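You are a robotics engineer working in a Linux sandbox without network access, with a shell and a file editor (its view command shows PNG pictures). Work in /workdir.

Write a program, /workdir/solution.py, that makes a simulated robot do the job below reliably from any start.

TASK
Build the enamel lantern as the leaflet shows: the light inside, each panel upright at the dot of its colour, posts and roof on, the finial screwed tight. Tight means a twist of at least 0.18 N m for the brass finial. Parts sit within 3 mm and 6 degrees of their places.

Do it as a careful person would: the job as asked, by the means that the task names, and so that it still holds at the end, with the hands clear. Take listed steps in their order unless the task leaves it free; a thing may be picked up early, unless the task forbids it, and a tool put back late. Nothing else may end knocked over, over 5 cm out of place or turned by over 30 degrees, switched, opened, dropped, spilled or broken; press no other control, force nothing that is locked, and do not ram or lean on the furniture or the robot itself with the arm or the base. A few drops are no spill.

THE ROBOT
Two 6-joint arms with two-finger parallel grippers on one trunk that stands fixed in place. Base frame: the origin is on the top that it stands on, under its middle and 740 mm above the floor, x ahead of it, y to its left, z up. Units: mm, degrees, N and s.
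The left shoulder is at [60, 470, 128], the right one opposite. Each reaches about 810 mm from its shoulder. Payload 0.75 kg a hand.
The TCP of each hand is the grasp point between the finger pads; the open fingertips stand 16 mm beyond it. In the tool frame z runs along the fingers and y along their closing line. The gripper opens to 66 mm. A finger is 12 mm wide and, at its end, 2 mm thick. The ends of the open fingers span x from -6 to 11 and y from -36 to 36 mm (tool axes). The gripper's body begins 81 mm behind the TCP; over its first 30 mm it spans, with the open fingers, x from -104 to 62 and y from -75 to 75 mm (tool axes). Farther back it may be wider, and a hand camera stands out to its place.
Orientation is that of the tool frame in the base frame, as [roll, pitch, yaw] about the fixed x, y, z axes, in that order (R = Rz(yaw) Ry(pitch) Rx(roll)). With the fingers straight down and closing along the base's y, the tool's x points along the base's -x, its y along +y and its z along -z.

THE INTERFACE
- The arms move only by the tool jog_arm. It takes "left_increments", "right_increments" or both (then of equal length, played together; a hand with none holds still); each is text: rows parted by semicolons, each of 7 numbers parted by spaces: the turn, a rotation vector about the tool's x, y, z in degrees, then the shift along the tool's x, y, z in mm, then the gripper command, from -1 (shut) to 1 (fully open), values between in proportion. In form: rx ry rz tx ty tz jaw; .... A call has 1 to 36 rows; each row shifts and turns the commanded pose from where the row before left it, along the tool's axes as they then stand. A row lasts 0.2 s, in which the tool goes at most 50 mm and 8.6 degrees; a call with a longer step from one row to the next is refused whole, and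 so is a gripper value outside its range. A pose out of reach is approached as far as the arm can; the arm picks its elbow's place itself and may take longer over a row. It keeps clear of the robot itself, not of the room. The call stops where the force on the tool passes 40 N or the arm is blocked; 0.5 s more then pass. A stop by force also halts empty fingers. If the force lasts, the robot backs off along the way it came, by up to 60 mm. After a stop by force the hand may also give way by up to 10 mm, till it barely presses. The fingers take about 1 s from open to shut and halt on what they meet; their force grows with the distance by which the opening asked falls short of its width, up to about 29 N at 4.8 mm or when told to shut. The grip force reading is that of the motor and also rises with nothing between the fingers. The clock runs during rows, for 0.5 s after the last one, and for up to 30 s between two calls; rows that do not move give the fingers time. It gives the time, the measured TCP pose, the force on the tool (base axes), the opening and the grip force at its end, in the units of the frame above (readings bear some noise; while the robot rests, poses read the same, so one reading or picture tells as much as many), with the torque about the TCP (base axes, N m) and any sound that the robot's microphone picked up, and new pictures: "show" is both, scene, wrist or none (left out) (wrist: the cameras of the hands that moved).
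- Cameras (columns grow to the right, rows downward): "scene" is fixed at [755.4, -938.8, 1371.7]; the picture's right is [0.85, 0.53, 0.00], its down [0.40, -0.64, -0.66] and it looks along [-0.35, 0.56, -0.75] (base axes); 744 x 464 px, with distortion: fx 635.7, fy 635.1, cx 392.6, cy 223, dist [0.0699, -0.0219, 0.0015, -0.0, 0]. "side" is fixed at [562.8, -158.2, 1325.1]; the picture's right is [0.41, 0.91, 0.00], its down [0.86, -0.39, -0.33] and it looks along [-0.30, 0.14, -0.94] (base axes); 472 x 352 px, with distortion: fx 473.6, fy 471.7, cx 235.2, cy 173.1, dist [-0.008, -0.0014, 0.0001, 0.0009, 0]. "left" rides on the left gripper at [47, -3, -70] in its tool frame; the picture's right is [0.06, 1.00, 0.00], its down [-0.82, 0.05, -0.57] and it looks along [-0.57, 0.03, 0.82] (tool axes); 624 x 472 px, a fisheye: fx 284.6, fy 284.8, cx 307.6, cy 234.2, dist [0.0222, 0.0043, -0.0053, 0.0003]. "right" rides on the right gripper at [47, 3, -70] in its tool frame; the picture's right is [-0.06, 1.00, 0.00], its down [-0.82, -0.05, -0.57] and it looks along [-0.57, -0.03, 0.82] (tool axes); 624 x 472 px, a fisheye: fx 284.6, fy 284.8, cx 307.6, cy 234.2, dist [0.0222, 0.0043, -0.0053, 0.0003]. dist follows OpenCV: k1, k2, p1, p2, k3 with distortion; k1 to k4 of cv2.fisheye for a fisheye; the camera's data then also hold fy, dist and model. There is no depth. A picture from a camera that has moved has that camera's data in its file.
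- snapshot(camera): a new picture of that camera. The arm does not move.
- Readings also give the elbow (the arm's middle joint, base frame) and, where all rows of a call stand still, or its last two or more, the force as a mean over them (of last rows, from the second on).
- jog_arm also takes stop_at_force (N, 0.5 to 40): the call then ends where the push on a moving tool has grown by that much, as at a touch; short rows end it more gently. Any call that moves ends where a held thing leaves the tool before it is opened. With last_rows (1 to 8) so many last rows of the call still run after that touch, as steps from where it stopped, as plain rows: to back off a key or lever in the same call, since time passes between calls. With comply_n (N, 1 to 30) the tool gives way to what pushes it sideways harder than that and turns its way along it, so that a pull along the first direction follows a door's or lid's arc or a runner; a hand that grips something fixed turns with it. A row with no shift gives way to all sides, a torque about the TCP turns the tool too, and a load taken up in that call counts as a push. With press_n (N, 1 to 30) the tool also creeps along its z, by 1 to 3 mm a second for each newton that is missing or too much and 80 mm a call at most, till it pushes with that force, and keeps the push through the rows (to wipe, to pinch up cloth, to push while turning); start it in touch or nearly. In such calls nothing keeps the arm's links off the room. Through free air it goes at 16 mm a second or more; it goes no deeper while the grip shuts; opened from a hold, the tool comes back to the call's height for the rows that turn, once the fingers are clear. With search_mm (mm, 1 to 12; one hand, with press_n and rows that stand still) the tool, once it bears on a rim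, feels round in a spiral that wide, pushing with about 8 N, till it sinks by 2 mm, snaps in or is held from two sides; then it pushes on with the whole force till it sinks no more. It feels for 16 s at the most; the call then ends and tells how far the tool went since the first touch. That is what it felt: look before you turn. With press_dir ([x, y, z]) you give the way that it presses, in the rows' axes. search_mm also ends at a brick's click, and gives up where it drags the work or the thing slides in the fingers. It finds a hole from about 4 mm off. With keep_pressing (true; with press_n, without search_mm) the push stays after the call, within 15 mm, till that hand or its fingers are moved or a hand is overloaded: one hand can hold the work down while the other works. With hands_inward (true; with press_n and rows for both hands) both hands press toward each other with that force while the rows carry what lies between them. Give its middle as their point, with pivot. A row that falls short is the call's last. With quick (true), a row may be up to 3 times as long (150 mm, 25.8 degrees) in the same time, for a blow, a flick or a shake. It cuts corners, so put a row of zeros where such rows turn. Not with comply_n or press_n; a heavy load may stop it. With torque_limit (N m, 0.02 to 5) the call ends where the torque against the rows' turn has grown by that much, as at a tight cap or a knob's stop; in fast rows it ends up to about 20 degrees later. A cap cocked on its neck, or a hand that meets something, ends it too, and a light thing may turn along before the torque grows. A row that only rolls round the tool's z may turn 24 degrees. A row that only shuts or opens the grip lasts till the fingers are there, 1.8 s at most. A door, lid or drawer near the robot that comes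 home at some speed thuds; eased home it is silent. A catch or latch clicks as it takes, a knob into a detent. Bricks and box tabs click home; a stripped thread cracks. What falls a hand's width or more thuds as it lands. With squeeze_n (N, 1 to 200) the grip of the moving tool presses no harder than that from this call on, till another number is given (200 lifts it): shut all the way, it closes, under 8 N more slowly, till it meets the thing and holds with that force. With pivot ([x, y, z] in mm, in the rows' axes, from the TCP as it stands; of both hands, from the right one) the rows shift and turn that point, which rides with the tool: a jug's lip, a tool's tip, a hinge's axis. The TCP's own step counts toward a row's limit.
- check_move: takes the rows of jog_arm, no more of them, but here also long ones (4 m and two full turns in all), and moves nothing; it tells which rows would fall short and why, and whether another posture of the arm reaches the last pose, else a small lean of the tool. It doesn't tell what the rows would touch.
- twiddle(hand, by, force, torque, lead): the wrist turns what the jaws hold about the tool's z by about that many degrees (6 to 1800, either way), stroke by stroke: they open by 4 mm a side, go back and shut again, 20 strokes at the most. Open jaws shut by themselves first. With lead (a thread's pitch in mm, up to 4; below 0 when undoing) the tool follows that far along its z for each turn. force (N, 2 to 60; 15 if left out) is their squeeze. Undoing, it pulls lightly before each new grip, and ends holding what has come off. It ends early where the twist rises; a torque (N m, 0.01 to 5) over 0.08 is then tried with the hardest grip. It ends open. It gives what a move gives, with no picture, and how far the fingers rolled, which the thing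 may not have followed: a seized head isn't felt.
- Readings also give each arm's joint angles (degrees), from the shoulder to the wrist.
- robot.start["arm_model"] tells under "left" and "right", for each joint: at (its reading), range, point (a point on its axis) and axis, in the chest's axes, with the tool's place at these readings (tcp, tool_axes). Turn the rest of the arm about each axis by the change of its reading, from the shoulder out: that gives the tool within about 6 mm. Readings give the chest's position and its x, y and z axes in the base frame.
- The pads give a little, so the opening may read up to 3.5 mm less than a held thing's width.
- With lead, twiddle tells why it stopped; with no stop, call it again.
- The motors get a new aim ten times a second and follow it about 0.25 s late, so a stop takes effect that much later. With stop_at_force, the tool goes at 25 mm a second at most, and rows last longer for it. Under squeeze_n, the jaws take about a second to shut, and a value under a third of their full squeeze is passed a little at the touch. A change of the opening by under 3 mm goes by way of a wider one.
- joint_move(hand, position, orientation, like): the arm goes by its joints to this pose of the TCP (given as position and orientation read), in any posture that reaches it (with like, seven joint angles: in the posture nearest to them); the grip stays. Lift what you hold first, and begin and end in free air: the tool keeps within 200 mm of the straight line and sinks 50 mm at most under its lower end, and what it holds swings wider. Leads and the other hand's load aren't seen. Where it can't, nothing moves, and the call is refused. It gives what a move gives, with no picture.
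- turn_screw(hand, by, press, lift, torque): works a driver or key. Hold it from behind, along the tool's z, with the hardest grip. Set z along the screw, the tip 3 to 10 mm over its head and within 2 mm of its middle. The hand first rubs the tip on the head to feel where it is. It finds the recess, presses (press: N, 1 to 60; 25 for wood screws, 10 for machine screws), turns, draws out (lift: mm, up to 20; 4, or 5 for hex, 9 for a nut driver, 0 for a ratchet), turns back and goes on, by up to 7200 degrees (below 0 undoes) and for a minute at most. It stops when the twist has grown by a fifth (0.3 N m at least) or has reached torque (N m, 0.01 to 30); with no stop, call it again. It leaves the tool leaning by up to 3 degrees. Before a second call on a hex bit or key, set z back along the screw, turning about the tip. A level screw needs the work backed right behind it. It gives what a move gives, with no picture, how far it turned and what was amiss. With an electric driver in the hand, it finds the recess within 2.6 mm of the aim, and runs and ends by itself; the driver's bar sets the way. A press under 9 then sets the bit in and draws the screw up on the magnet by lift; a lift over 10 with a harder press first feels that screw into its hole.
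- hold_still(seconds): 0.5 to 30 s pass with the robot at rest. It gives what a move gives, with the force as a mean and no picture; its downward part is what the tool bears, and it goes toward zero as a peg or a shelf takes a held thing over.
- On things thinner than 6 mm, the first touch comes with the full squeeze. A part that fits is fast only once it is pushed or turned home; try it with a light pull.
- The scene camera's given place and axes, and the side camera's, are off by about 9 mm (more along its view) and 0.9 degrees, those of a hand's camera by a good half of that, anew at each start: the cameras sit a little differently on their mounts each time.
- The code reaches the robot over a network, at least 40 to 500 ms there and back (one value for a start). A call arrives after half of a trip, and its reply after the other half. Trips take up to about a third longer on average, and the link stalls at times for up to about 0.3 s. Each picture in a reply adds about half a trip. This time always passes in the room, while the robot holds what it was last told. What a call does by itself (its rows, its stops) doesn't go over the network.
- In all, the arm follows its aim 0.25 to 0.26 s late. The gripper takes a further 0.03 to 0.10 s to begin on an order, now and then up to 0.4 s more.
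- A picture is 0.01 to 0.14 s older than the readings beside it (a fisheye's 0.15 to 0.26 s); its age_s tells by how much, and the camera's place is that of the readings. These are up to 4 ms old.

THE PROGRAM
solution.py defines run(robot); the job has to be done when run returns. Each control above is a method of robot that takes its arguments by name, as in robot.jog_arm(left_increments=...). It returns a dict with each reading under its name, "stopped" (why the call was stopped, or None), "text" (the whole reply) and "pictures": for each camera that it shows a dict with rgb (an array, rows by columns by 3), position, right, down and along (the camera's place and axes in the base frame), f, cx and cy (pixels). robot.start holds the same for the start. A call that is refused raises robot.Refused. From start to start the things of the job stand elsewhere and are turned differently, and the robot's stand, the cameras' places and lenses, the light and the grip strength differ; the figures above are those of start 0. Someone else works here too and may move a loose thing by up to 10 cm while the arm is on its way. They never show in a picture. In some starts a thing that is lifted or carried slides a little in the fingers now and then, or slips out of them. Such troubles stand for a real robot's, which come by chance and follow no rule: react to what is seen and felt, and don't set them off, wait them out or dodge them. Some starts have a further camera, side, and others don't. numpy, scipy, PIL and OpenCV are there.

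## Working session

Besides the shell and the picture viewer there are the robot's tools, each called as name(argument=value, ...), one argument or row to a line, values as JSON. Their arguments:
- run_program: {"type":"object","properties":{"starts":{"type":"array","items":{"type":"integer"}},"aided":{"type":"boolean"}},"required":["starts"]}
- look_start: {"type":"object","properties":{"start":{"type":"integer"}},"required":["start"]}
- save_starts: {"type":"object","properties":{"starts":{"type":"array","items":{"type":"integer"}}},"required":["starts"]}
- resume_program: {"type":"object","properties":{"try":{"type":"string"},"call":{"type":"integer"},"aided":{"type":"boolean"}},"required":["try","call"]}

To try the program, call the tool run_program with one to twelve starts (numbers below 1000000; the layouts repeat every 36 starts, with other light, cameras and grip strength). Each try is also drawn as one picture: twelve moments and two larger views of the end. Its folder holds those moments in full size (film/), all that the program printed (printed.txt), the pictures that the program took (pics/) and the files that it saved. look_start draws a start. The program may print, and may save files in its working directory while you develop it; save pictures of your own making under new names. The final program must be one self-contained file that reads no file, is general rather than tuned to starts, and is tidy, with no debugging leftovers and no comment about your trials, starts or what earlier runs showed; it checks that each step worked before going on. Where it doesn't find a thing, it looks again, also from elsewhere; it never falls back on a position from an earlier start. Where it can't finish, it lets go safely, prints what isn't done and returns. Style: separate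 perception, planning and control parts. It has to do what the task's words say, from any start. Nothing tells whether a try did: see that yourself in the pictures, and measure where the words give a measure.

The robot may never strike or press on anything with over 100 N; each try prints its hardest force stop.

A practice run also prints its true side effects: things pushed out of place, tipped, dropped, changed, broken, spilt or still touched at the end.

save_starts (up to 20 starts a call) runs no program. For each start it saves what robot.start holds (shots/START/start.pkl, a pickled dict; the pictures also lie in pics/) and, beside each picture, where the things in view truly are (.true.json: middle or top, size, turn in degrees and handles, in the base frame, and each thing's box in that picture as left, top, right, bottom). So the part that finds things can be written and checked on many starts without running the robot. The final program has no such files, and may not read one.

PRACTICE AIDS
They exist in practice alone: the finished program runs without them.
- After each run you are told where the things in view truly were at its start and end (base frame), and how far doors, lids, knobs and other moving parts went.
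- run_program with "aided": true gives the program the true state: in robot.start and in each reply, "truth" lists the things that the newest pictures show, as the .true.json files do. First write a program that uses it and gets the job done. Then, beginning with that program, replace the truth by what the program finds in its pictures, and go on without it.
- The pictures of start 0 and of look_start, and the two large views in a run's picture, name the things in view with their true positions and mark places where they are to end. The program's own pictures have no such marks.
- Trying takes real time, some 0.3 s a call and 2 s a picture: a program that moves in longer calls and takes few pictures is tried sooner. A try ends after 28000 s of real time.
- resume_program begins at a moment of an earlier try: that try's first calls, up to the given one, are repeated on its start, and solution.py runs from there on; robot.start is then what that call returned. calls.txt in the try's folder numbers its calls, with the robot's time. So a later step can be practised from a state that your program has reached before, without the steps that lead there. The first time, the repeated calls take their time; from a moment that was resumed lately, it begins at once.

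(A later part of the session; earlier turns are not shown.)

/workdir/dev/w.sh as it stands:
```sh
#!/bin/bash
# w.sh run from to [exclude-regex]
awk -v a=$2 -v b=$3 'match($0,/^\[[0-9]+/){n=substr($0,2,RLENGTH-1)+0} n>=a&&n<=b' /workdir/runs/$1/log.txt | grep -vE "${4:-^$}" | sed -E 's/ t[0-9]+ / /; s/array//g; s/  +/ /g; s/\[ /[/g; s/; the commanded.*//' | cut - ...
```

View /workdir/pics/m.png

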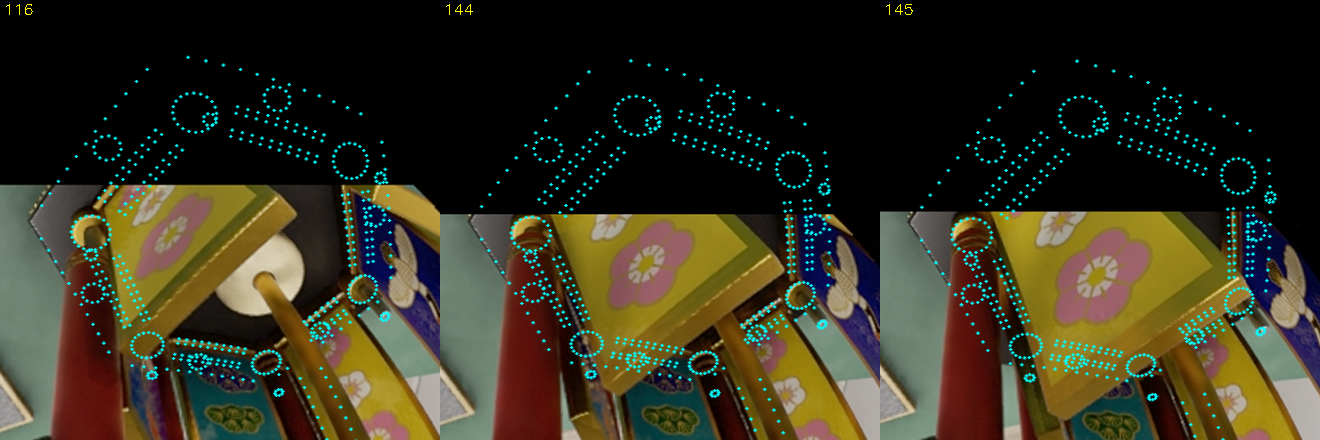

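```bash
cd /workdir/dev; python3 nv.py 043_start167 113fn 116fn s=700 c=2; cat ../src/50_planning.py
```

```text
# ----------------------------------------------------------------------------------------------
# Planning
# ----------------------------------------------------------------------------------------------

ROW_SHIFT, ROW_TURN = 42.0, 11.0  # the most that the tool goes in one row
TRANSIT_MARGIN = 16.0


def gaps(balls, solids):
    """Each ball's distance from the nearest solid, up to 50 mm."""
    least = np.full(len(balls), 50.0)
    low, high = balls[:, :3].min(0) - 90, balls[:, :3].max(0) + 90
    for solid in solids:
        middle = solid.pose[:3, 3]
        if norm(np.clip(middle, low, high) - middle) < norm(solid.half):
            least = np.minimum(least, solid.distance(balls[:, :3]) - balls[:, 3])
    return least


def carry_balls(pose, balls):
    return np.c_[carry(pose, balls[:, :3]), balls[:, 3]]


def link_balls(arm, joints):
    corner, elbow, wrist, _ = arm.links(joints + arm.offsets)
    across = 28 * unit(np.cross(Z, wrist - arm.shoulder))
    return np.vstack([*((*(at + side), 32) for at in (corner, elbow) for side in (across, -across)),
                      ball_row((*elbow, 42), (*wrist, 36), 7)])


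def straight(arm, start, pose, count):
    """Readings at so many even steps of the tool's straight way to a pose; None if out of range."""
    first = arm.pose(start)
    swing = twist(inv(first) @ pose)[:3]
    path = [arm.joints(frame(first[:3, :3] @ turn(swing * part), first[:3, 3] * (1 - part) + pose[:3, 3] * part),
                       spare=-4) for part in np.linspace(0, 1, count + 1)[1:]]
    return None if any(joints is None for joints in path) else [start, *path]


def rows_needed(arm, a, b):
    poses = [arm.drawn_pose(joints) for joints in np.linspace(a, b, 4)]
    steps = np.array([twist(inv(p) @ q) for p, q in zip(poses, poses[1:])])
    return 3 * max(norm(steps[:, :3], axis=1).max() / ROW_TURN, norm(steps[:, 3:], axis=1).max() / ROW_SHIFT)


class Router:
    """Finds ways for an arm among solids, with its fingers at an opening and a load in them."""

    def __init__(self, arm, solids, opening, load=np.zeros((0, 4))):
        self.arm, self.solids = arm, solids
        self.balls = np.vstack([finger_balls(opening), BODY_BALLS, load])

    def clearance(self, *postures):
        balls = [b for joints in postures for b in (carry_balls(self.arm.pose(joints), self.balls),
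                                                    link_balls(self.arm, joints))]
        return gaps(np.vstack(balls), self.solids).min()

    def column(self, joints):
        """The readings on the way up from here, as far as that is free.  It veers where that gains room."""
        column, room = [joints], self.clearance(joints)
        least = min(room - 2.5, TRANSIT_MARGIN)
        for _ in range(24):
            options, pose = [], self.arm.pose(column[-1])
            for veer in (0 * X, *5 * heading(np.arange(0, 360, 90))):
                above = self.arm.stretched_joints(shifted(pose, 12 * Z + veer), spare=-4)
                if above is not None and abs(above - column[-1]).max() < 15:
                    options.append((self.clearance(above) - 0.2 * norm(veer), above))
                    if options[0][0] > min(room + 1.5, TRANSIT_MARGIN + 4):
                        break
            room, above = max(options, key=lambda option: option[0], default=(-np.inf, None))
            if room < least:
                break
            column.append(above)
        return column

    def is_free(self, a, b, margin):
        count = int(3.5 * rows_needed(self.arm, a, b)) + 2
        postures = np.linspace(a, b, count)
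        return all(self.clearance(*postures[k::4]) > margin for k in range(min(4, count)))

    def route(self, start, goal, margins=(TRANSIT_MARGIN, TRANSIT_MARGIN / 2)):
        """The legs of a short free way, each a list of readings; None if there is none."""
        columns = None
        for margin in margins:
            if self.is_free(start, goal, margin):
                return [[start, goal]]
            columns = columns or (self.column(start), self.column(goal))
            legs = self.detour(*columns, margin)
            if legs:
                return legs
        return None

    def any_route(self, start, goal):
        """The same, by way of the arm's rest if there is no shorter one, or else with little room."""
        legs = self.route(start, goal)
        if legs is None:
            there, back = (self.route(a, b) or self.route(a, b, [TRANSIT_MARGIN / 4])
                           for a, b in ((start, self.arm.rest), (self.arm.rest, goal)))
            legs = there + back if there and back else None
        return legs

    def detour(self, up, down, margin):
        """Up one column, across by way of at most two further points, and down the other."""
        def exits(column):
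            free = [k for k, joints in enumerate(column) if self.clearance(joints) > margin + 1]
            return sorted({*free[:1], *free[1::3], *free[-1:]})

        rises, falls = exits(up), exits(down)
        if not rises or not falls:
            return None
        nodes = [up[k] for k in rises] + [down[k] for k in falls] + self.waypoints(up[0], down[0], margin)
        size, first = len(nodes), len(rises)
        places = np.array([self.arm.drawn_pose(joints)[:3, 3] for joints in nodes])
        cost = 3 + np.hypot(norm(places[:, None] - places, axis=2) / ROW_SHIFT,
                            norm(np.array(nodes)[:, None] - nodes, axis=2) / ROW_TURN / 2)
        enter, leave = np.full(size, np.inf), np.full(size, np.inf)
        enter[:first], leave[first:first + len(falls)] = 0.3 * np.array(rises), 0.3 * np.array(falls)
        tested = set()
        while len(tested) < 400:
            totals, steps = enter, []
            for _ in range(3):
                options = totals[:, None] + np.where(np.eye(size), 0, cost)
                steps.append(options.argmin(0))
                totals = options.min(0)
            if np.isinf((totals + leave).min()):
                break
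            way = [int((totals + leave).argmin())]
            for step in reversed(steps):
                way.insert(0, int(step[way[0]]))
            hops = [(a, b) for a, b in zip(way, way[1:]) if a != b]
            for a, b in set(hops) - tested:
                tested.add((a, b))
                if not self.is_free(nodes[a], nodes[b], margin):
                    cost[a, b] = np.inf
            if all(np.isfinite(cost[hop]) for hop in hops):
                legs = [up[:rises[way[0]] + 1], *([nodes[a], nodes[b]] for a, b in hops),
                        down[falls[way[-1] - first]::-1]]
                return [leg for leg in legs if len(leg) > 1]
        return None

    def waypoints(self, start, goal, margin):
        points = []
        for part, up, angle in itertools.product((0.3, 0.7), (0, 70, 150), (None, 0, 90, 180, 270)):
            offset = up * Z + (0 if angle is None else 100 * heading(angle))
            joints = self.arm.joints(shifted(self.arm.pose(start + part * (goal - start)), offset))
            if joints is not None and self.clearance(joints) > margin + 4:
                points.append(joints)
        return points


def look_pose(arm, target, rotation, distance, aside):
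    """The tool's pose that shows the target a little above the picture's middle and so many degrees aside."""
    ray = rotation @ arm.mount[:3, :3] @ turn(12 * X) @ turn(aside * Y) @ Z
    return frame(rotation, target - distance * ray - rotation @ arm.mount[:3, 3])


def look_options(router, target, distance, leans=(-15, 5, 25), rolls=(-20, 0, 20), asides=(0,)):
    """Readings at which the camera sees the target from that far."""
    options = []
    for yaw, lean, roll, aside in itertools.product(range(-180, 180, 30), leans, rolls, asides):
        joints = router.arm.joints(look_pose(router.arm, target, tool_rotation(yaw, lean, roll), distance, aside), 4)
        if joints is not None and abs(joints[5]) < 125 and router.clearance(joints) > TRANSIT_MARGIN + 4:
            options.append(joints)
    return options


def spread_out(options, features, count):
    """So many options whose features lie far apart, the first option among them."""
    features = np.array(features)
    chosen = [0]
    while len(chosen) < min(count, len(options)):
        chosen.append(int(norm(features[:, None] - features[chosen], axis=2).min(1).argmax()))
    return [options[k] for k in chosen]


def viewpoints(router, start, target, distance, count, **angles):
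    """Up to so many readings that show the target from different sides, one of them near the start."""
    options = sorted(look_options(router, target, distance, **angles), key=lambda joints: abs(joints - start).max())
    eyes = [(router.arm.pose(joints) @ router.arm.mount)[:3, 3] for joints in options]
    return spread_out(options, eyes, count) if options else []


def tour(start, postures):
    """The postures in the order that takes the least turning."""
    return min(itertools.permutations(postures),
               key=lambda order: abs(np.diff([start, *order], axis=0)).max(1).sum())


RUN_UP, HOVER = 30.0, 4.0  # how far above a part or its seat the hand takes aim, and checks its aim


@dataclass(eq=False)
class Thing:
    """One of the kit's parts and what is known of it."""
    part: Part
    pose: np.ndarray
    seat: np.ndarray = None  # its pose in the base's frame, once it is fitted
    home: np.ndarray = None  # where it was taken from the table
    lost: bool = False  # whether it has to be sought before its pose can be trusted

    def __str__(self):
        return self.part.name

    @property
    def solids(self):
        return [solid.moved(self.pose) for solid in self.part.solids]

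    @property
    def middle(self):
        return carry(self.pose, self.part.middle)


class World:
    """What is known of the table."""
    UNSEEN = Solid.box((-100, -420, -400), (400, 420, 195))  # where things may stand before they are found

    def __init__(self):
        self.base_pose, self.dots = None, None
        self.anchor = None  # where the base stood on the table when it was last seen plainly
        self.things, self.clutter = [], []
        self.spots = None  # where a thing can be set down; known once the table has been surveyed

    def set_base(self, pose, plainly=True):
        self.base_pose = pose
        if plainly:
            self.anchor = shifted(levelled(pose), -pose[2, 3] * Z)
        for thing in self.fitted():
            thing.pose = pose @ thing.seat

    def set_seat(self, thing, pose):
        thing.pose, thing.seat = pose, inv(self.base_pose) @ pose

    def fitted(self, kind=Part):
        return [thing for thing in self.things if thing.seat is not None and isinstance(thing.part, kind)]

    def riders(self):
        return [(thing.part, thing.seat) for thing in self.fitted()]

    @property
    def roof(self):
        """The roof once it is on, else None."""
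        return next(iter(self.fitted(Roof)), None)

    def loose(self, part):
        return [thing for thing in self.things if thing.seat is None and thing.part is part]

    def is_open(self, part, seat):
        return not any(thing.part is part and norm(thing.seat[:2, 3] - seat[:2, 3]) < 20 for thing in self.fitted())

    def thing_solids(self, without=None):
        return [solid for thing in self.things if thing is not without and not thing.lost for solid in thing.solids]

    def solids(self, without=None):
        return [solid.moved(self.base_pose) for solid in BASE.solids] + self.thing_solids(without)

    def obstacles(self, without=None):
        if self.spots is None:
            return [TABLE, *FIXTURES, self.UNSEEN]
        lost = [solid for thing in self.things if thing.lost for solid in thing.solids]
        return [TABLE, *FIXTURES, *self.clutter, *lost, *self.solids(without)]


def leaflet_steps(world, arms):
    """The parts and their seats in the leaflet's order.  Round the base the places farthest from the
    arm come first, so that the hand need not reach over what is built."""
    def far_first(side, seat):
        far = max(range(6), key=lambda k: norm((world.base_pose @ seat(k))[:3, 3] - arms[side].shoulder))
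        return (far + np.array([0, 1, -1, 2, -2, 3])) % 6

    return [(LIGHT, frame(position=BASE.PLATE * Z)),
            *((PANELS[world.dots[k]], BASE.slot(k)) for k in far_first("right", BASE.slot)),
            *((POST, BASE.pin(k)) for k in far_first("left", BASE.pin)),
            (ROOF, frame(position=ROOF.SEAT * Z)), (FINIAL, frame(position=FINIAL.THREAD_START * Z))]


def way_in(part, goal):
    """A part's poses on its way to a goal: where it takes aim, where it turns straight down, where
    its aim is checked, and where it is let go."""
    offsets = ((part.aside, 0, part.entry + part.run_up), (0, 0, part.entry + 3 * HOVER),
               (0, 0, part.entry + HOVER), (0, 0, max(part.release, 0)))
    return [goal @ frame(position=offset) for offset in offsets]


def way_down(pose, height=RUN_UP):
    return [shifted(pose, height * Z), pose]


def effort(router, poses, slack, room):
    """How awkward it is to lead the tool through these poses; infinite where that cannot be done with
    so many degrees of slack at the joints and so much room round the hand."""
    corners = []
    for pose in poses:
        corners.append(router.arm.joints(pose, spare=slack))
        if corners[-1] is None:
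            return np.inf
    steps = [joints for a, b, p, q in zip(corners, corners[1:], poses, poses[1:])
             for joints in np.linspace(a, b, 2 + int(norm(p[:3, 3] - q[:3, 3]) / 20))]
    gap = router.clearance(*steps)
    spare = np.minimum(corners - JOINT_LOW, JOINT_HIGH - corners).min(0)
    if gap <= room:
        return np.inf
    return 8 / (gap + 1) + ramp(spare, 18, 0).sum() + abs(corners[-1][5]) / 400


def ranked_holds(router, part, way, grip, slack, room=None):
    """The turns of a grip that lead a part along a way, as (effort, hold) with the easiest first."""
    room = max(0.3 * slack, -0.5) if room is None else room
    holds = [spun(angle) @ grip for angle in part.turns]
    rated = [(effort(router, [pose @ hold for pose in way], slack, room), hold) for hold in holds]
    return sorted((pair for pair in rated if np.isfinite(pair[0])), key=lambda pair: pair[0])


def carrier(arm, world, thing, held):
    """The router for an arm that carries the thing at this pose in the tool frame."""
    return Router(arm, world.obstacles(thing), thing.part.width, carry_balls(held, thing.part.balls))


def plan_delivery(arm, world, thing, held, start, way, spin):
    """The spin, this one if it will do, with which a carried thing gets to a way and along it."""
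    placer, router = Router(arm, world.obstacles(thing), thing.part.width + 4), carrier(arm, world, thing, held)
    for slack in (2, -2):
        holds = [hold for _, hold in ranked_holds(placer, thing.part, way, spin @ inv(held), slack)]
        holds.sort(key=lambda hold: not np.allclose(hold @ held, spin))
        for hold in holds[:4]:
            if router.any_route(start, arm.joints(way[0] @ hold, slack)):
                return hold @ held
    return None


# hold: the tool's pose in the part's frame; spin: the part's turn about its axis on the way.
Transfer = namedtuple("Transfer", "side thing hold spin way")


def plan_transfer(arms, world, things, way, choices, slack):
    """The easiest transfer of one of these like things along a way, by one of these grips, with the
    first arm that can do it; None if none can."""
    part = things[0].part
    for arm in arms:
        options, places = [], {}
        for thing, (rank, choice) in itertools.product(things, enumerate(choices)):
            picker, placer = (Router(arm, world.obstacles(thing), part.width + gap) for gap in (part.gape, 4))
            picks = ranked_holds(picker, part, way_down(thing.pose), choice, slack)[:2]
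            if picks and rank not in places:
                places[rank] = ranked_holds(placer, part, way, choice, slack)[:3]
            options += [(a + b + 0.25 * rank, thing, pick, place) for a, pick in picks for b, place in places[rank]]
        for _, thing, pick, place in sorted(options, key=lambda option: option[0])[:12]:
            start, goal = arm.joints(way_down(thing.pose)[0] @ pick), arm.joints(way[0] @ place)
            if (carrier(arm, world, thing, inv(pick)).route(start, goal)
                    and Router(arm, world.obstacles(), part.opening).route(arm.rest, start)):
                return Transfer(arm.side, thing, pick, place @ inv(pick), way)
    return None


def free_spots(world, thing, stances):
    """Ways down to the spots where there is room for the thing in one of these stances, the nearest first."""
    obstacles = world.obstacles(thing)[1:]
    poses = [shifted(stance, spot) for spot in sorted(world.spots, key=lambda spot: norm(spot - thing.middle))
             for stance in stances]
    return (way_down(pose, RUN_UP + TRAY_TOP) for pose in poses
            if gaps(carry_balls(pose, thing.part.balls), obstacles).min() > 25)


def plan_staging(arms, world, thing, stances, onward, slack):
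    """The transfer that sets a thing down in one of these stances, at a spot where it can easily be
    taken by one of the onward grips, each given as (arm, grip); None if there is none."""
    part = thing.part
    routers = {arm: Router(arm, world.obstacles(thing), part.opening) for arm in arms}
    choices = [choice for choice in part.table_grips if any(
        ranked_holds(router, part, way_down(thing.pose), choice, slack) for router in routers.values())]
    for ease, few in ((16, len(part.turns) / 12), (8, 0)) if choices else ():
        downs = (down for down in free_spots(world, thing, stances) if any(
            len(ranked_holds(routers[arm], part, down, choice, ease, 1)) > few for arm, choice in onward))
        for down in itertools.islice(downs, 25):
            transfer = plan_transfer(arms, world, [thing], down, choices, slack)
            if transfer:
                return transfer
    return None


def plan_fetch(arms, world, things, way):
    """The next transfer that gets one of these like things toward a way: along it if that can be done,
    else to a spot where the thing is stood up, else to one where it lies the right way for that."""
    thing, part = things[0], things[0].part
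    arms = sorted(arms, key=lambda arm: norm(arm.shoulder - thing.middle))

    def transfers():
        for slack in (5, 2):
            yield plan_transfer(arms, world, things, way, part.grips, slack)
        for slack in (5, 2):
            fitting = [(arm, choice) for arm in arms for choice in part.grips
                       if ranked_holds(Router(arm, world.obstacles(thing), part.width + 4), part, way, choice, slack)]
            yield plan_staging(arms, world, thing, [np.eye(4)], fitting, slack)
        yield plan_staging(arms, world, thing, part.lying, list(itertools.product(arms, part.raising_grips)), 2)

    for transfer in filter(None, transfers()):
        return transfer
    raise Trouble(f"the {thing} cannot be brought to its place from where it is")


def wrist_range(arm, pose):
    """The ends of the longest turn about its own axis that the hand can make at this place."""
    router, joints = Router(arm, FIXTURES, FULL_OPENING), arm.drawn_joints(pose)
    runs = itertools.groupby(range(-160, 161, 10),
                             lambda angle: router.clearance(np.r_[joints[:5], arm.sign * angle]) > 14)
    longest = max((list(run) for free, run in runs if free), key=len)
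    return longest[0], longest[-1]


def plan_approach(arms, world, thing, way, choices, opening):
    """The side and the hold with which empty fingers most easily get along a way to a thing that stays
    where it is.  Each choice is (drawback, grip), and the first arm is preferred."""
    options = [(cost + drawback + 3 * rank, arm, hold) for rank, arm in enumerate(arms) for drawback, choice in choices
               for cost, hold in ranked_holds(Router(arm, world.obstacles(thing), opening), thing.part, way, choice, 2)]
    for _, arm, hold in sorted(options, key=lambda option: option[0])[:30]:
        if Router(arm, world.obstacles(), opening).route(arm.rest, arm.joints(way[0] @ hold)):
            return arm.side, hold
    raise Trouble(f"the fingers do not get at the {thing}")
```

View /workdir/pics/m.png

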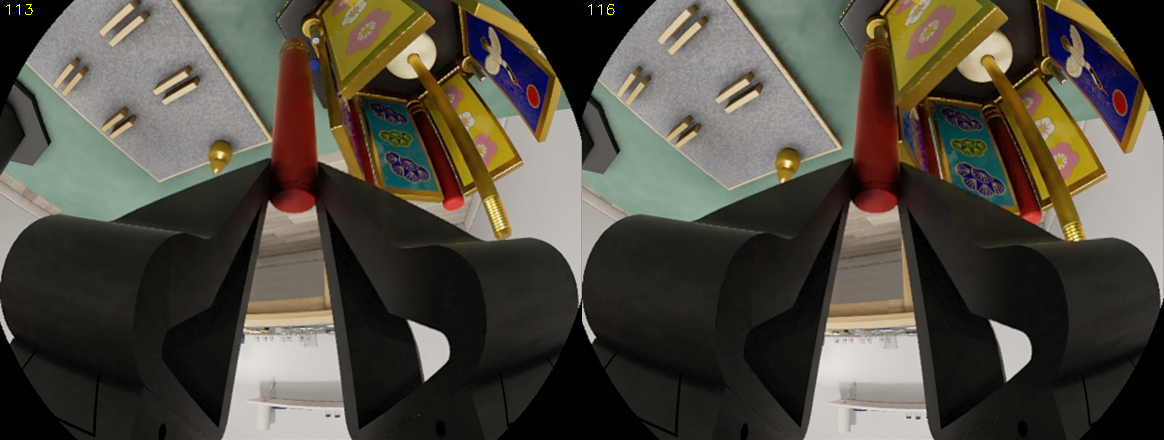

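```bash
cd /workdir; cat src/30_kit.py | sed -n 60,131p; cat src/20_robot.py; cat dev/ld.py; python3 build.py dev "RESUME='043_start167:176'"
```

```text
        self.corners = {name: np.add(at, opening / 2 * Y) for name, at in FINGER.items()}

    def edges(self, eye):
        one = Edges.join([Edges.line(self.corners[a], self.corners[b], outward, DARK, count)
                          for a, b, outward, count in (("heel", "far tip", -Y, 18),
                                                       ("far tip", "near tip", Z - Y, 5),
                                                       ("nail", "back", X + Y, 18),
                                                       ("window 1", "window 2", -X, 6),
                                                       ("window 3", "window 4", Z, 6))])
        return Edges.join([one, one.turned(np.diag([1, -1, 1]))])

    def outlines(self):
        corners = [self.corners[name] for name in ("heel", "far tip", "near tip", "nail", "back")]
        inner = corners[1][1]
        corners += [(x, inner + y, z) for x, y, z in
                    ((27, 10, -42), (27, 34, -42), (22, 34, -70), (-20, 34, -75), (-26, 7, -75))]
        one = np.vstack([np.linspace(a, b, 8) for a, b in zip(corners, np.roll(corners, -1, 0))])
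        return one, one * [1, -1, 1]


class Base:
    """The base, with its frame on the table and x toward a corner."""
    name = "base"
    PLATE, RAIL_TOP, PIN_TOP, ROD_TOP = 18.0, 29.0, 53.0, 187.0
    SLOT, DOT, PIN = 57.15, 71.74, 66.0
    SIDES = np.arange(30, 390, 60)
    CORNERS = np.arange(0, 360, 60)
    plate = Solid.cylinder(92, 0, 18)
    rod = Solid.cylinder(4, 0, ROD_TOP)

    def __init__(self, with_rod=True):
        self.with_rod, self.middle = with_rod, self.RAIL_TOP * Z
        side = [Edges.circle((self.DOT, 0, self.PLATE), 5.35, ANY, 12),
                Edges.line((79.7, -40, self.PLATE), (79.7, 40, self.PLATE), X, ANY, 12)]
        side += [Edges.line((x, -20, self.RAIL_TOP), (x, 20, self.RAIL_TOP), way * X, BRIGHT, 10)
                 for x, way in ((50.77, -1), (53.56, 1), (60.74, -1), (63.56, 1))]
        corner = [Edges.circle((self.PIN, 0, self.RAIL_TOP), 8.04, BRIGHT, 20),
                  Edges.circle((self.PIN, 0, self.PIN_TOP), 2.15, BRIGHT, 8)]
        sector = Edges.join([Edges.join(side).turned(turn(30 * Z)), *corner])
        self.all_edges = Edges.join([sector.turned(turn(a * Z)) for a in self.CORNERS])
        self.pins = [Solid.cylinder(3.3, 0, self.PIN_TOP, at) for at in self.PIN * heading(self.CORNERS)]
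        self.solids = [self.plate, Solid.cylinder(72, 0, self.RAIL_TOP), self.rod, *self.pins]
        self.marks = [("gleam", 1, self.hexagon((52.2, 62.1), self.RAIL_TOP)),
                      ("gleam", -1, self.hexagon((42, 57.15, 70), self.RAIL_TOP)),
                      ("brass", 0.3, self.hexagon((52.2, 62.1), self.RAIL_TOP)),
                      ("grey", 0.3, self.hexagon((30, 42, 75), self.PLATE))]

    def slot(self, index):
        return spun(self.SIDES[index]) @ frame(position=(self.SLOT, 0, self.PLATE))

    def pin(self, index):
        return spun(self.CORNERS[index]) @ frame(position=(self.PIN, 0, self.RAIL_TOP))

    def dot(self, index):
        return carry(spun(self.SIDES[index]), rings((0, 2.5), (self.PLATE,), 4) + self.DOT * X)

    def hexagon(self, apothems, height):
        return np.array([turn(a * Z) @ (x, y, height) for a in self.SIDES for x in apothems
                         for y in np.linspace(-0.5 * x, 0.5 * x, 5)])

    def edges(self, eye):
        low = self.all_edges.seen_past([self.rod], eye)
        return Edges.join([low, self.rod_edges(eye)]) if self.with_rod else low

    def rod_edges(self, eye):
        across = unit(np.cross(Z, eye))
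        cap = Edges.circle(self.ROD_TOP * Z, 3.1, ANY, 36)
        return Edges.join([cap.where(cap.outward @ eye < 0),
                           *(Edges.line(3.65 * side + 110 * Z, 3.65 * side + 184 * Z, side, GOLDEN, 18)
                             for side in (across, -across))])


# ----------------------------------------------------------------------------------------------
# Model of the robot
# ----------------------------------------------------------------------------------------------

UPPER_ARM = np.array([60.0, 0.0, 300.0])
FOREARM = 300.0
WRIST_TO_TCP = 199.5
FULL_OPENING = 66.0
PAD = np.array([4.5, 0.0, 12.0])  # where the fingers bear on a thing, in the tool frame

# The part of the joints' ranges that is used: off their stops, the stretched arm and the straight wrist.
JOINT_LOW = np.array([-120, -80, 30, -115, 20, -168])
JOINT_HIGH = np.array([120, 66, 165, 115, 121, 168])

# One finger's corners in the tool frame; y counts outward from its pad.
FINGER = {"heel": (-23.28, 6.12, -45.05), "far tip": (-0.99, -0.13, 15.87),
          "near tip": (10.1, -0.05, 15.98), "nail": (9.35, 3.6, 12.47), "back": (18.05, 22.96, -31.24),
          "window 1": (9.99, 6.93, -43.3), "window 2": (6.21, 5.23, -24.27),
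          "window 3": (-2.96, 7.63, -55.55), "window 4": (8.02, 7.43, -55.57)}


def tool_rotation(yaw, lean=0.0, roll=0.0):
    """Fingers down, the camera looking toward the yaw; leaning tips the fingers back toward it."""
    return turn(yaw * Z) @ np.diag([-1.0, 1.0, -1.0]) @ turn(lean * Y) @ turn(roll * X)


class Arm:
    """An arm's kinematics, with the errors of its readings and of its camera's mount."""

    def __init__(self, side, start):
        self.side = side
        self.sign = 1 if side == "right" else -1
        self.shoulder = np.array([60.0, -470.0 * self.sign, 128.0])
        self.offsets = np.zeros(6)
        self.shift = np.zeros(3)
        self.rest = self.joints(frame(tool_rotation(60 * self.sign), (300, -430 * self.sign, 260)))
        picture = start["pictures"][side]
        axes = Rotation.from_matrix(np.c_[picture["right"], picture["down"], picture["along"]])
        self.mount = inv(self.read_pose(start)) @ frame(axes.as_matrix(), picture["position"])

    def read_pose(self, reply):
        rotation = Rotation.from_euler("xyz", reply[self.side + "_orientation"], degrees=True)
        return frame(rotation.as_matrix(), reply[self.side + "_position"])

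    def links(self, joints):
        """The upper arm's corner, the elbow, the wrist and the tool's pose, by the drawing."""
        upper = turn(self.sign * joints[0] * Z) @ turn(joints[1] * Y)
        lower = upper @ turn(joints[2] * Y)
        tool = (lower @ turn(self.sign * joints[3] * Z) @ turn(joints[4] * Y)
                @ turn(self.sign * joints[5] * Z))
        elbow = self.shoulder + upper @ UPPER_ARM
        wrist = elbow + FOREARM * lower[:, 2]
        return self.shoulder + UPPER_ARM[2] * upper[:, 2], elbow, wrist, frame(tool, wrist + WRIST_TO_TCP * tool[:, 2])

    def drawn_pose(self, joints):
        return self.links(joints)[-1]

    def drawn_joints(self, pose):
        """The inverse of drawn_pose; beyond reach the arm comes out stretched."""
        wrist = pose[:3, 3] - WRIST_TO_TCP * pose[:3, 2] - self.shoulder
        upper = norm(UPPER_ARM)
        kink = np.arctan2(UPPER_ARM[0], UPPER_ARM[2])
        bend = np.arccos(np.clip((wrist @ wrist - upper ** 2 - FOREARM ** 2) / (2 * upper * FOREARM), -1, 1))
        rise = (np.arctan2(norm(wrist[:2]), wrist[2]) - kink
                - np.arctan2(FOREARM * np.sin(bend), upper + FOREARM * np.cos(bend)))
        swing, rise, bend = bearing(wrist), np.degrees(rise), np.degrees(bend + kink)
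        rest = (turn(swing * Z) @ turn((rise + bend) * Y)).T @ pose[:3, :3]
        return np.array([self.sign * swing, rise, bend, self.sign * bearing(rest[:, 2]),
                         np.degrees(np.arccos(np.clip(rest[2, 2], -1, 1))),
                         self.sign * bearing((-rest[2, 0], rest[2, 1]))])

    def pose(self, joints):
        """Where the tool truly is at these readings."""
        return shifted(self.drawn_pose(joints + self.offsets), self.shift)

    def joints(self, pose, spare=0.0):
        """The readings at which the tool truly has this pose; None where that is out of range."""
        joints = self.drawn_joints(shifted(pose, -self.shift)) - self.offsets
        joints[5] = wrapped(joints[5])
        if np.all(joints >= JOINT_LOW + spare) and np.all(joints <= JOINT_HIGH - spare):
            return joints
        return None

    def stretched_joints(self, pose, spare):
        """The same, with the fingers tipped away from the shoulder as little as it takes to get there."""
        axis = unit(np.cross(pose[:3, 3] - self.shoulder, Z))
        for angle in range(0, 31, 2):
            joints = self.joints(frame(turn(angle * axis) @ pose[:3, :3], pose[:3, 3]), spare)
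            if joints is not None:
                return joints
        return None


def ball_row(a, b, count):
    """Balls (x, y, z, radius) evenly from a to b."""
    return np.linspace(a, b, count)


def finger_balls(opening):
    one = np.vstack([ball_row((0.2, 1.1, 14.8, 1.2), (-21, 10, -45, 4), 14),
                     ball_row((8.9, 1.1, 14.8, 1.2), (15, 10, -45, 4), 14),
                     ball_row((1, 2.5, 11, 1.5), (-14, 19, -32, 4), 8),
                     ball_row((8.2, 2.5, 11, 1.5), (14.5, 19, -32, 4), 8),
                     ball_row((-14, 20, -48, 14), (14, 20, -48, 14), 3),
                     ball_row((-14, 20, -68, 14), (14, 20, -68, 14), 3)]) + [0, opening / 2, 0, 0]
    return np.vstack([one, one * [1, -1, 1, 1]])


BODY_BALLS = np.vstack([
    *(ball_row((x, -66, -87, 10), (x, 66, -87, 10), 11) for x in (-8, 8)),  # the fingers' rail
    ball_row((51, 0, -82, 11), (20, 0, -86, 6), 4),  # the camera
    *(ball_row((-32, y, -95, 10), (-32, y, -125, 10), 3) for y in (-14, 14)),  # the motor
    *(ball_row((-103, y, -103, 9), (-70, y, -121, 11), 4) for y in (-14, 0, 14)),  # the box on its bracket
    *(ball_row((-112, y, -115, 9), (-45, y, -128, 9), 5) for y in (-14, 14)),
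    ball_row((-5, 0, -125, 34), (-5, 0, -WRIST_TO_TCP, 42), 4)]) + [0, 0, 0, 3]

TABLE = Solid.box((-440, -650, -100), (375, 650, 0))
FIXTURES = [Solid.cylinder(24, 0, 900), Solid.cylinder(52, 0, 95),  # the trunk and its foot
            *(Solid.cylinder(70, 0, 190, (60, y)) for y in (-470, 470)),  # the shoulders
            *(Solid.cylinder(112, 0, 22, (60, y)) for y in (-470, 470)),  # their feet
            Solid.box((-440, -230, 0), (-100, 230, 320)),  # the leaflet
            Solid.box((-500, 640, 0), (900, 700, 900)), Solid.box((-500, -900, 0), (-300, 700, 900))]  # walls


from sol import *
import sol,pickle,glob,time
np.set_printoptions(precision=2,suppress=True,linewidth=200)
D0=pickle.load(open('/workdir/shots/0/start.pkl','rb'))
def rundir(r):
    return r if r.startswith('/') else '/workdir/runs/'+r
def load(r,idx=None,final=True):
    r=rundir(r);n=len(glob.glob(r+'/v/*.pkl'));out={}
    cal=pickle.load(open(r+'/cal.pkl','rb')) if final else None
    for i in (range(n) if idx is None else idx):
        d=pickle.load(open(f'{r}/v/{i%n}.pkl','rb'));a=Arm(d["side"],D0)
        a.offsets,a.shift,a.mount=cal[d['side']] if final else d['cal']
        v=View(a,d['joints'],d['opening'],d['pic']);v.truth=d['truth'];v.n=i;v.extra=d;out[i]=v
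    return out,(cal['base'] if final else None)
def ortho(v,z,low,high,res=2):
    xs=np.arange(high[0],low[0],-res);ys=np.arange(high[1],low[1],-res)
    P=np.stack(np.meshgrid(xs,ys,[z],indexing='ij'),-1)[:,:,0]*1.
    uv=v.project(P);return (sample(v.rgb,uv)*sample(v.clear,uv)[...,None]).astype(np.uint8)
def draw(v,pts=(),box=None,s=1,gamma=.75,label=None,r=14):
    im=v.rgb
    if box is None: box=(0,0,im.shape[1],im.shape[0])
    M=np.array([[s,0,-box[0]*s],[0,s,-box[1]*s]],float)
    c=cv2.warpAffine(im.astype(np.uint8),M,(int(round(box[2]*s)),int(round(box[3]*s))),flags=cv2.INTER_CUBIC);c=(255*(c/255.)**gamma).astype(np.uint8)
    for P,col in pts:
        if len(P):
          for q in (v.project(np.asarray(P,float).reshape(-1,3))-box[:2])*s:
            if np.all(abs(q)<5000): cv2.circle(c,(int(q[0]*16),int(q[1]*16)),r,col,-1,cv2.LINE_AA,4)
    cv2.putText(c,str(getattr(v,'n','') if label is None else label),(3,14),0,.5,(255,255,0),1)
    return c
def zoom(v,centre,radius,pts=(),size=330,**k):
    u=v.project(np.array(centre,float));h=radius/norm(v.eye-centre)*290
    return draw(v,pts,(u[0]-h,u[1]-h,2*h,2*h),size/(2*h),**k)
def show(ims,cols=3):
    h=max(i.shape[0] for i in ims);w=max(i.shape[1] for i in ims);S=np.zeros((h*((len(ims)+cols-1)//cols),w*cols,3),np.uint8)
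    for k,i in enumerate(ims): S[k//cols*h:k//cols*h+i.shape[0],k%cols*w:k%cols*w+i.shape[1]]=i
    cv2.imwrite('/workdir/pics/m.png',S[...,::-1])
def E(shape,pose,v): return carry(pose,shape.edges(carry(inv(pose),v.eye)).points)
2551 lines
```

resume_program(
  try="043_start167",
  call=176,
  aided=true,
)

```text
start 167: the program ran to its end; ended at 1333 s after 167 calls; force stops 0; side effects: none; picture: runs/044_start167/film.png
truly, at the start (base frame, mm): lantern base middle [230.0, -2.0, 94.0], turned 63.0 degrees; blue crane panel middle [200.0, -280.0, 67.0], turned 90.0 degrees; teal pine panel middle [125.0, -190.0, 67.0], turned 90.0 degrees; yellow blossom panel middle [50.0, -280.0, 67.0], turned 90.0 degrees; blue crane panel middle [50.0, -190.0, 67.0], turned 90.0 degrees; teal pine panel middle [200.0, -190.0, 67.0], turned 90.0 degrees; yellow blossom panel middle [125.0, -280.0, 67.0], turned 90.0 degrees; red lantern post middle [95.0, 195.0, 63.0], turned 90.0 degrees; red lantern post middle [95.0, 255.0, 63.0], turned 90.0 degrees; red lantern post middle [95.0, 315.0, 63.0], turned 90.0 degrees; red lantern post middle [40.0, 195.0, 63.0], turned 90.0 degrees; red lantern post middle [40.0, 255.0, 63.0], turned 90.0 degrees; red lantern post middle [40.0, 315.0, 63.0], turned 90.0 degrees; cream ring light middle [288.0, -343.0, 24.0], turned 96.0 degrees; green lantern roof middle [258.0, 293.0, 34.0], turned 157.0 degrees; brass finial middle [292.0, -201.0, 30.0], turned -133.0 degrees
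truly, at the end (base frame, mm): lantern base middle [230.0, -2.0, 94.0], turned 63.0 degrees; blue crane panel middle [227.0, 55.0, 75.0], turned 3.0 degrees; teal pine panel middle [281.0, -28.0, 75.0], turned 63.0 degrees; yellow blossom panel middle [183.0, -33.0, 75.0], turned -57.0 degrees; blue crane panel middle [233.0, -59.0, 75.0], turned -177.0 degrees; teal pine panel middle [179.0, 23.0, 75.0], turned -118.0 degrees; yellow blossom panel middle [279.0, 28.0, 75.0], turned 123.0 degrees; red lantern post middle [266.0, -58.0, 83.0], turned -29.0 degrees; red lantern post middle [296.0, 1.0, 83.0], turned -12.0 degrees; red lantern post middle [165.0, -5.0, 82.0], turned -162.0 degrees; red lantern post middle [200.0, -61.0, 83.0], turned 18.0 degrees; red lantern post middle [260.0, 57.0, 83.0], turned -102.0 degrees; red lantern post middle [194.0, 54.0, 83.0], turned 151.0 degrees; cream ring light middle [230.0, -2.0, 37.0], turned -21.0 degrees; green lantern roof middle [231.0, -2.0, 151.0], turned 4.0 degrees; brass finial middle [230.0, -2.0, 194.0], turned -159.0 degrees
```

```bash
cd /workdir; ls runs | tail -3; bash dev/w.sh 044_start167 176 400 'regrip|stroke' 150 | head -230
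```

```text
043_start166
043_start167
044_start167
[176 v1] MARK
[177 v1] LEANS {90: 0, 330: 0, 210: 0, 270: 0, 150: 0, 30: 0}
[178 v2] pick post 0.82 0.72 [0.08 0.06 -0.01 2.92 -1.39 0.76]
[179 v2] at grasp [0.16 -0.09 -0.16 1.3 -0.24 -1.07]
[181 v3] held 13.8 0.62 0.54 [44.56 0.42 99.71] [-0.02 0.06 0.6 ]
[181 v3] insert post left [81.22 27.44 71.01 -19.38 68.63 59.57] 25.32
[182 v4] held 13.8 0.62 0.51 [44.86 0.56 99.63] [-0.1 0.15 -0.06]
[182 v4] base 0.63 79.17 143 [0.32 0.2 -0.26 -0.01 -0.13 2.1 ]
[182 v4] seen [11.95 -0.45 42.73]
[183 v5] held 13.8 0.57 0.45 [44.94 0.57 99.76] [-0.15 0.14 -0.16]
[183 v5] base 0.64 58.03 112 [1.5 0.35 0.42 0.22 0.06 -0.56]
[183 v5] seen [6.78 0.59 27.19]
[184 v6] held 13.8 0.53 0.5 [44.93 0.61 99.86] [0.01 0.03 -0.08]
[184 v6] base 0.67 63.48 113 [-0.14 0. -0.01 -0.01 0.25 -0.16]
[184 v6] seen [2.07 0.44 31.47]
[185 v7] held 13.8 0.55 0.49 [44.92 0.48 100. ] [-0.11 0.01 -0.12]
[185 v7] base 0.66 65.18 116 [-0.15 0.01 -0.12 -0.29 -0.24 0.42]
[185 v7] seen [0.34 0.24 29.31]
[186 v7] tried [0.18 1.44 14.42] [-0.8, -1.2, 3.4]
[187 v8] held 13.8 0.32 0.48 [46.61 0.92 99.11] [-0.56 0.95 0.06]
[187 v8] base 0.65 54.28 97 [0.05 0.08 0.08 -0.65 -0.16 -0.01]
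[187 v8] seen [-0.57 -0.26 11.34]
[187 v8] home [-0.57 -0.26 11.34] [2.5, -10.1, 0.7] -0.01
[189 v9] base 0.65 63.23 116 [-0.12 -0.22 -0.11 0.51 0.31 0.16]
[189 v9] RELEASED 0.73 0.54 [-0.45 -0.96 -0.05 -0.36 -0.17 -0.78]
[189 v9] MARK
[191 v10] pick post 0.82 0.67 [-0.62 -0.07 -0. -0.96 -2.31 -1.1 ]
[192 v10] at grasp [0.31 -0.1 0.51 -0.86 -0.22 -0.84]
[194 v11] held 14.3 0.6 0.5 [45.76 0.14 99.82] [-0. -0.24 -0.1 ]
[194 v11] insert post left [69.89 9.52 97.42 -17.5 57.98 50.14] 25.24
[195 v12] held 14.3 0.58 0.59 [45.99 0.16 99.86] [0.01 -0.08 -0.14]
[195 v12] base 0.71 69.82 125 [-0.9 -0.4 -0.22 -0.87 0.58 -1.79]
[195 v12] seen [14.23 -0.04 46.1 ]
[196 v13] held 14.3 0.46 0.47 [45.96 0.36 99.84] [-0.12 0.05 0.03]
[196 v13] base 0.66 53.49 98 [-0.64 -0.12 0.19 -0.43 1.44 1.2 ]
[196 v13] seen [5.92 -3.17 28.03]
[197 v14] held 14.3 0.44 0.48 [46.03 0.55 99.88] [-0.13 -0.05 -0.06]
[197 v14] base 0.73 55.52 96 [0.33 -0.02 0.16 -0.29 0.11 -0.31]
[197 v14] seen [0.58 -1.52 28.02]
[198 v14] tried [-0.81 -2.3 17.49] [0.7, -1.5, 4.2]
[199 v15] held 14.3 0.42 0.45 [45.87 0.68 100.08] [-0.05 0.04 -0.12]
[199 v15] base 0.77 54.62 88 [-0.29 0.24 -0.17 -0.04 -0.5 0.42]
[199 v15] seen [-0.64 -1.66 12.76]
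[199 v15] home [-0.64 -1.66 12.76] [2.0, -0.3, 2.7] 0.39
[201 v16] base 0.72 54.4 103 [-0.14 -0.27 0.17 0.29 0.28 0.53]
[201 v16] RELEASED 0.74 0.6 [-0.73 -0.31 -0.07 -0.9 1.1 -0.33]
[201 v16] MARK
[203 v17] pick post 0.79 0.62 [-0.26 0.3 -0. -1.61 -0.1 -1.92]
[204 v17] at grasp [-0.17 -0.04 0.1 0.44 1.83 1.23]
[206 v18] held 14.4 0.54 0.47 [45.19 -0.16 97.68] [0.26 0.01 0.15]
[206 v18] insert post left [74.26 9.23 98.87 9.37 47.63 -17.12] 25.15
[207 v19] held 14.4 0.63 0.59 [45.35 0.02 98.24] [-0.21 -0.45 -0.57]
[207 v19] base 0.71 51.29 92 [0.16 0.17 -0.3 2.14 -3.27 -0.98]
[207 v19] seen [14.92 -4.05 41.07]
[208 v20] held 14.4 0.55 0.39 [45.44 0.12 98.22] [-0.04 -0.09 -0.03]
[208 v20] base 0.75 57.08 96 [0.21 0.14 -0.09 -0.25 0.23 0.04]
[208 v20] seen [6.19 0.72 29.89]
[209 v21] held 14.4 0.54 0.48 [45.56 0.37 98.45] [-0.23 -0.22 -0.25]
[209 v21] base 0.73 61.28 99 [0.09 0.09 0. -0.05 -0.01 -0.26]
[209 v21] seen [0.68 1.92 29.05]
[210 v22] held 14.4 0.55 0.49 [45.46 0.44 98.69] [-0.05 -0.06 -0.18]
[210 v22] base 0.68 60.26 98 [-0.06 0.02 0.04 -0.11 0.21 0.08]
[210 v22] seen [0.6 -0.69 27.61]
[211 v23] held 14.4 0.59 0.49 [45.45 0.55 98.85] [-0.09 -0.08 -0.13]
[211 v23] base 0.69 56.38 97 [0.02 -0.01 -0.14 0.1 -0.34 -0.16]
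[211 v23] seen [0.14 -0.78 28.09]
[212 v24] held 14.4 0.57 0.5 [45.38 0.65 99. ] [-0.06 -0.01 -0.11]
[212 v24] base 0.7 57.88 98 [0.03 0.06 0.07 -0.14 0.16 0.19]
[212 v24] seen [-0.53 -0.66 27.2 ]
[213 v24] tried [-0.15 1.09 17.8 ] [-0.5, -0.6, 2.8]
[214 v25] held 14.4 0.5 0.53 [45.88 0.56 98.83] [-0.03 -0.35 -0.07]
[214 v25] base 0.69 51.49 83 [0.03 -0.02 -0.06 0.01 0.02 -0.09]
[214 v25] seen [0.13 0.79 12.14]
[214 v25] home [0.13 0.79 12.14] [-1.4, -0.6, 3.0] 0.04
[216 v26] base 0.78 57.78 98 [-0.29 -0.31 0.05 0.22 0.11 0.02]
[216 v26] RELEASED 0.63 0.61 [0.08 -0.05 0.05 -0.27 -0.18 -0.3 ]
[216 v26] MARK
[218 v27] pick post 0.82 0.65 [-0.23 0.14 -0. -2.04 -1.07 -2.36]
[219 v27] at grasp [0.13 -0.1 -0.29 -0.15 0.36 -1.15]
[221 v28] held 14.7 0.63 0.55 [53.36 0.02 96.38] [-0.05 -0.32 -0.03]
[221 v28] insert post left [56.51 14.31 92.92 34.82 75.58 -101.19] 30.41
[222 v29] held 14.7 0.58 0.57 [53.35 0.13 96.74] [-0.01 -0.14 -0.31]
[222 v29] base 0.77 64.6 102 [0.03 0.01 0.04 -1.15 -0.89 -0.62]
[222 v29] seen [13.31 -1.8 44.01]
[223 v30] held 14.7 0.48 0.47 [53.4 0.02 96.92] [-0.05 -0.25 -0.18]
[223 v30] base 0.75 48.79 79 [0.15 0.01 0.3 -0.07 0.75 0.7 ]
[223 v30] seen [8.44 0.78 27.45]
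[224 v31] held 14.7 0.5 0.52 [53.35 0.09 96.94] [-0. 0.04 0. ]
[224 v31] base 0.75 53.94 83 [0.19 0.11 -0.36 0.43 -0.6 -0.47]
[224 v31] seen [1.42 1.43 28.53]
[225 v32] held 14.7 0.51 0.51 [53.43 0.2 97.07] [-0.17 -0.11 -0.15]
[225 v32] base 0.76 55.84 89 [-0.02 0.07 0.04 -0.46 -0.03 -0.37]
[225 v32] seen [-1.93 0.97 27.49]
[226 v33] held 14.7 0.54 0.59 [53.4 0.22 97.05] [0.01 0.03 0.03]
[226 v33] base 0.76 59.77 88 [-0.01 -0.02 -0.04 -0.04 -0.16 0.38]
[226 v33] seen [-0. 1.98 27.73]
[227 v33] tried [0.09 1.91 16.12] [1.5, -0.2, 3.4]
[228 v34] held 14.7 0.32 0.5 [54.33 0.03 96.37] [-0.25 -0.53 0.11]
[228 v34] base 0.74 34.17 54 [0.23 0.05 0.18 -0.11 1.03 0.79]
[228 v34] seen [0.34 0.24 9.7 ]
[228 v34] home [0.34 0.24 9.7 ] [-1.4, 1.7, -0.2] -0.74
[230 v35] base 0.74 55.63 94 [-0.43 -0.01 0.13 0.73 0.73 1.04]
[230 v35] RELEASED 0.71 0.81 [-0.07 -0.32 -0.08 0.46 -0.37 -1.12]
[230 v35] MARK
[233 v38] base 0.73 89.19 160 [-0.34 0.3 -0.24 -1.43 -1.03 -3.87]
[233 v38] base 0.78 133.55 212 [0.16 -0.5 0.05 0.87 1.03 0.67]
[233 v38] base 0.84 110.65 176 [0.31 -0.26 0.05 0.38 -0.95 1.93]
[237 v41] base 0.69 107.39 209 [-0.07 0.31 -0.31 0.81 0.55 0.44]
[237 v41] base 0.68 105.78 210 [-0.23 0.26 0.28 -0.66 -0.98 0.2 ]
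[237 v41] base 0.51 64.39 154 [0.43 -1.03 -0.25 1.71 0.69 -4.72]
[237 v41] leans [(212, 0.25, 2.7), (32, -0.25, 3.5), (92, -0.5, 4.1), (272, 0.25, 3.9), (332, 0.25, 4.0), (152, 0.0, 3.9)] reds [[2.69 3.06 3.61 3.13 
 [3.5 3.7 3.9 3.4 3.2 3.9 ]]
[240 v42] base 0.78 98.25 156 [-0.27 1.02 0.23 -2.09 -0.45 3.9 ]
[242 v43] pick roof 1.61 0.94 [0.24 -0.28 -0.39 -0. 0.58 0.62]
[243 v43] at grasp [0.28 -0.05 -0.14 -0.67 0.73 -0.64]
[245 v44] held 32.6 1.48 0.89 [-5.92 -0.04 51.49] [-0.26 0.24 -0.35]
[245 v44] insert roof left [73.41 19.07 73.95 -7.98 77.37 -132.9 ] 15.19
[246 v45] held 32.6 1.24 0.93 [-6.14 -0.08 51.47] [0.09 -0.07 -0.04]
[246 v45] seen [-0.25 -2.02 76.58]
[247 v46] held 32.6 1.23 0.91 [-6.02 -0.01 51.28] [0.11 -0.24 0.22]
[247 v46] seen [-1.21 1.78 57.28]
[248 v47] held 32.6 1.24 0.9 [-6.05 -0. 51.3 ] [-0.03 0.02 -0.03]
[248 v47] seen [-0.99 -0.99 58.16]
[249 v48] held 32.6 1.23 0.92 [-6.07 -0.02 51.35] [-0.05 0.05 -0.05]
[249 v48] seen [0.05 0.56 56.85]
[250 v48] tried [0.1 0.98 46.78] [2.3, -10.0, 1.7]
[251 v49] held 32.8 1.24 0.91 [-6.61 0.04 51.03] [-0.62 -0.09 0.17]
[251 v49] seen [0.71 -0.18 1.59]
[251 v49] home [0.71 -0.18 1.59] [0.5, -7.4, 7.9] 0.93
[253 v50] RELEASED 1.39 0.92 [-0.1 -0.28 0.69 -0.78 0.57 1.64]
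[253 v50] MARK
[260 v56] roofed [-0.04 -0.21 -0.2 -0.11 -0.02 -0.33] 6 [0.21 0.03 -119.26 0.57 0.19 1.4 ] 0.74
[260 v56] MARK
[263 v59] tumble 0.89 171.13
[263 v59] inspect finial True [295.24 -201.18 29.59] [0. -0. 1.]
[265 v60] pick finial 0.59 0.7 [1.4 -0.23 -0. 0.88 0.58 1.29]
[266 v60] at grasp [-0.41 0.17 0.14 -0.28 1.04 -0.82]
[268 v61] held 25.7 0.47 0.68 [3.17 0.23 20.44] [-0.26 0.13 0.18]
[268 v61] insert finial right [69.54 31.17 49.51 1.06 100.02 4.38] 0.35
[269 v62] held 25.7 0.39 0.49 [3.37 0.16 20.31] [-0. 0.16 0.14]
[269 v62] roof 0.87 135.21 185 [0.2 -0.19 -0.28 -0.83 -0.18 -1.06]
[269 v62] seen [3.21 0.09 19.73]
[270 v63] held 25.7 0.41 0.5 [3.41 0.08 20.11] [0.34 0.11 0.2 ]
[270 v63] roof 0.86 114.9 155 [0.02 0.02 -0.05 0.15 -0.13 -0.24]
[270 v63] seen [-1.55 -0.45 8.39]
[271 v64] held 25.7 0.38 0.5 [3.6 0.07 20.04] [0.27 0.05 0.06]
[271 v64] roof 0.86 117.81 159 [0.05 0.06 0.09 -0.2 -0.01 0.04]
[271 v64] seen [-0.74 -0.11 8.81]
[272 v64] tried [-1.09 -1.11 1.68] [5.3, 12.4, 6.3]
[273 v65] held 25.7 0.45 0.52 [4. 0.2 19.37] [0.57 -0. 0.67]
[273 v65] roof 0.88 106.43 146 [-0.07 0.03 -0.13 0.17 0.17 0.07]
[273 v65] seen [-1.33 -1.08 2.26]
[273 v65] home [-1.33 -1.08 2.26] [4.1, 12.4, 4.2] 0.07
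[275 v66] roof 0.87 136.64 183 [0.06 0.05 0.07 0.08 0.13 0.08]
[275 v66] RELEASED 0.53 0.57 [0.43 0.02 -0.12 0.67 1.31 1.95]
[275 v66] MARK
[278 v67] roof 0.88 138.28 192 [0.35 0.07 -0.05 -0.77 0.42 -0.02]
[279 v68] roof 0.84 128.78 185 [0.08 -0.08 -0.01 0.3 0.06 -0.01]
[285 v69] roof 0.86 131.03 187 [-0. 0.06 -0. -0.16 -0.22 0.14]
[291 v70] roof 0.84 127.76 179 [0.04 0.09 -0.05 -0.24 0. -0.06]
[292 v71] roof 0.87 134.29 186 [-0.07 -0.04 0.03 0.07 0.11 0.14]
[293 v72] roof 0.85 131.54 183 [0.03 -0.07 0.01 0.03 -0.06 0.04]
[299 v73] roof 0.84 130.34 186 [-0.01 0.07 -0.1 -0.29 -0.11 -0.16]
[305 v74] roof 0.84 128.42 185 [-0.02 0.11 0.02 0.17 0.15 -0.18]
[311 v75] roof 0.83 130.64 186 [0.04 -0.21 -0.01 -0.15 0.16 0.14]
[312 v76] roof 0.85 127.43 184 [-0.02 0.09 0.05 0.01 -0.16 -0.06]
[318 v77] roof 0.83 129.12 185 [0.01 0.03 -0.03 -0.16 -0.09 -0.1 ]
[319 v78] roof 0.82 127.65 183 [-0.09 -0.08 -0. 0.05 0.14 0.24]
[320 v79] roof 0.83 127.71 184 [0.12 0.08 0.02 0.25 -0.12 -0.18]
[322 v79] STOPPED stopped in row 36 (right hand): the torque grew by the amount asked
[325 v80] roof 0.84 132.54 187 [0.04 0.05 -0.07 -0.05 -0.04 0.03]
[326 v81] roof 0.82 123.09 182 [-0.11 -0.17 0.02 0.05 0.29 -0.18]
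[328 v81] twist 0.21 0.07 26.1 None
[329 v81] twist 0.17 0.07 26.1 None
[330 v81] twist 0.13 0.07 25.8 None
[331 v81] twist 0.17 0.07 25.9 None
[332 v81] twist 0.26 0.07 25.6 None
[333 v81] twist 0.29 0.07 25.6 None
[335 v81] MARK
[342 v87] roofed [-0.35 -0.54 -0.05 0.2 -0.21 -0.27] 6 [0.17 -0.06 -119.39 0.33 0.12 -0.37] 0.61
[342 v87] twist 0.27
[343 v87] END real 897 cpu 27
```

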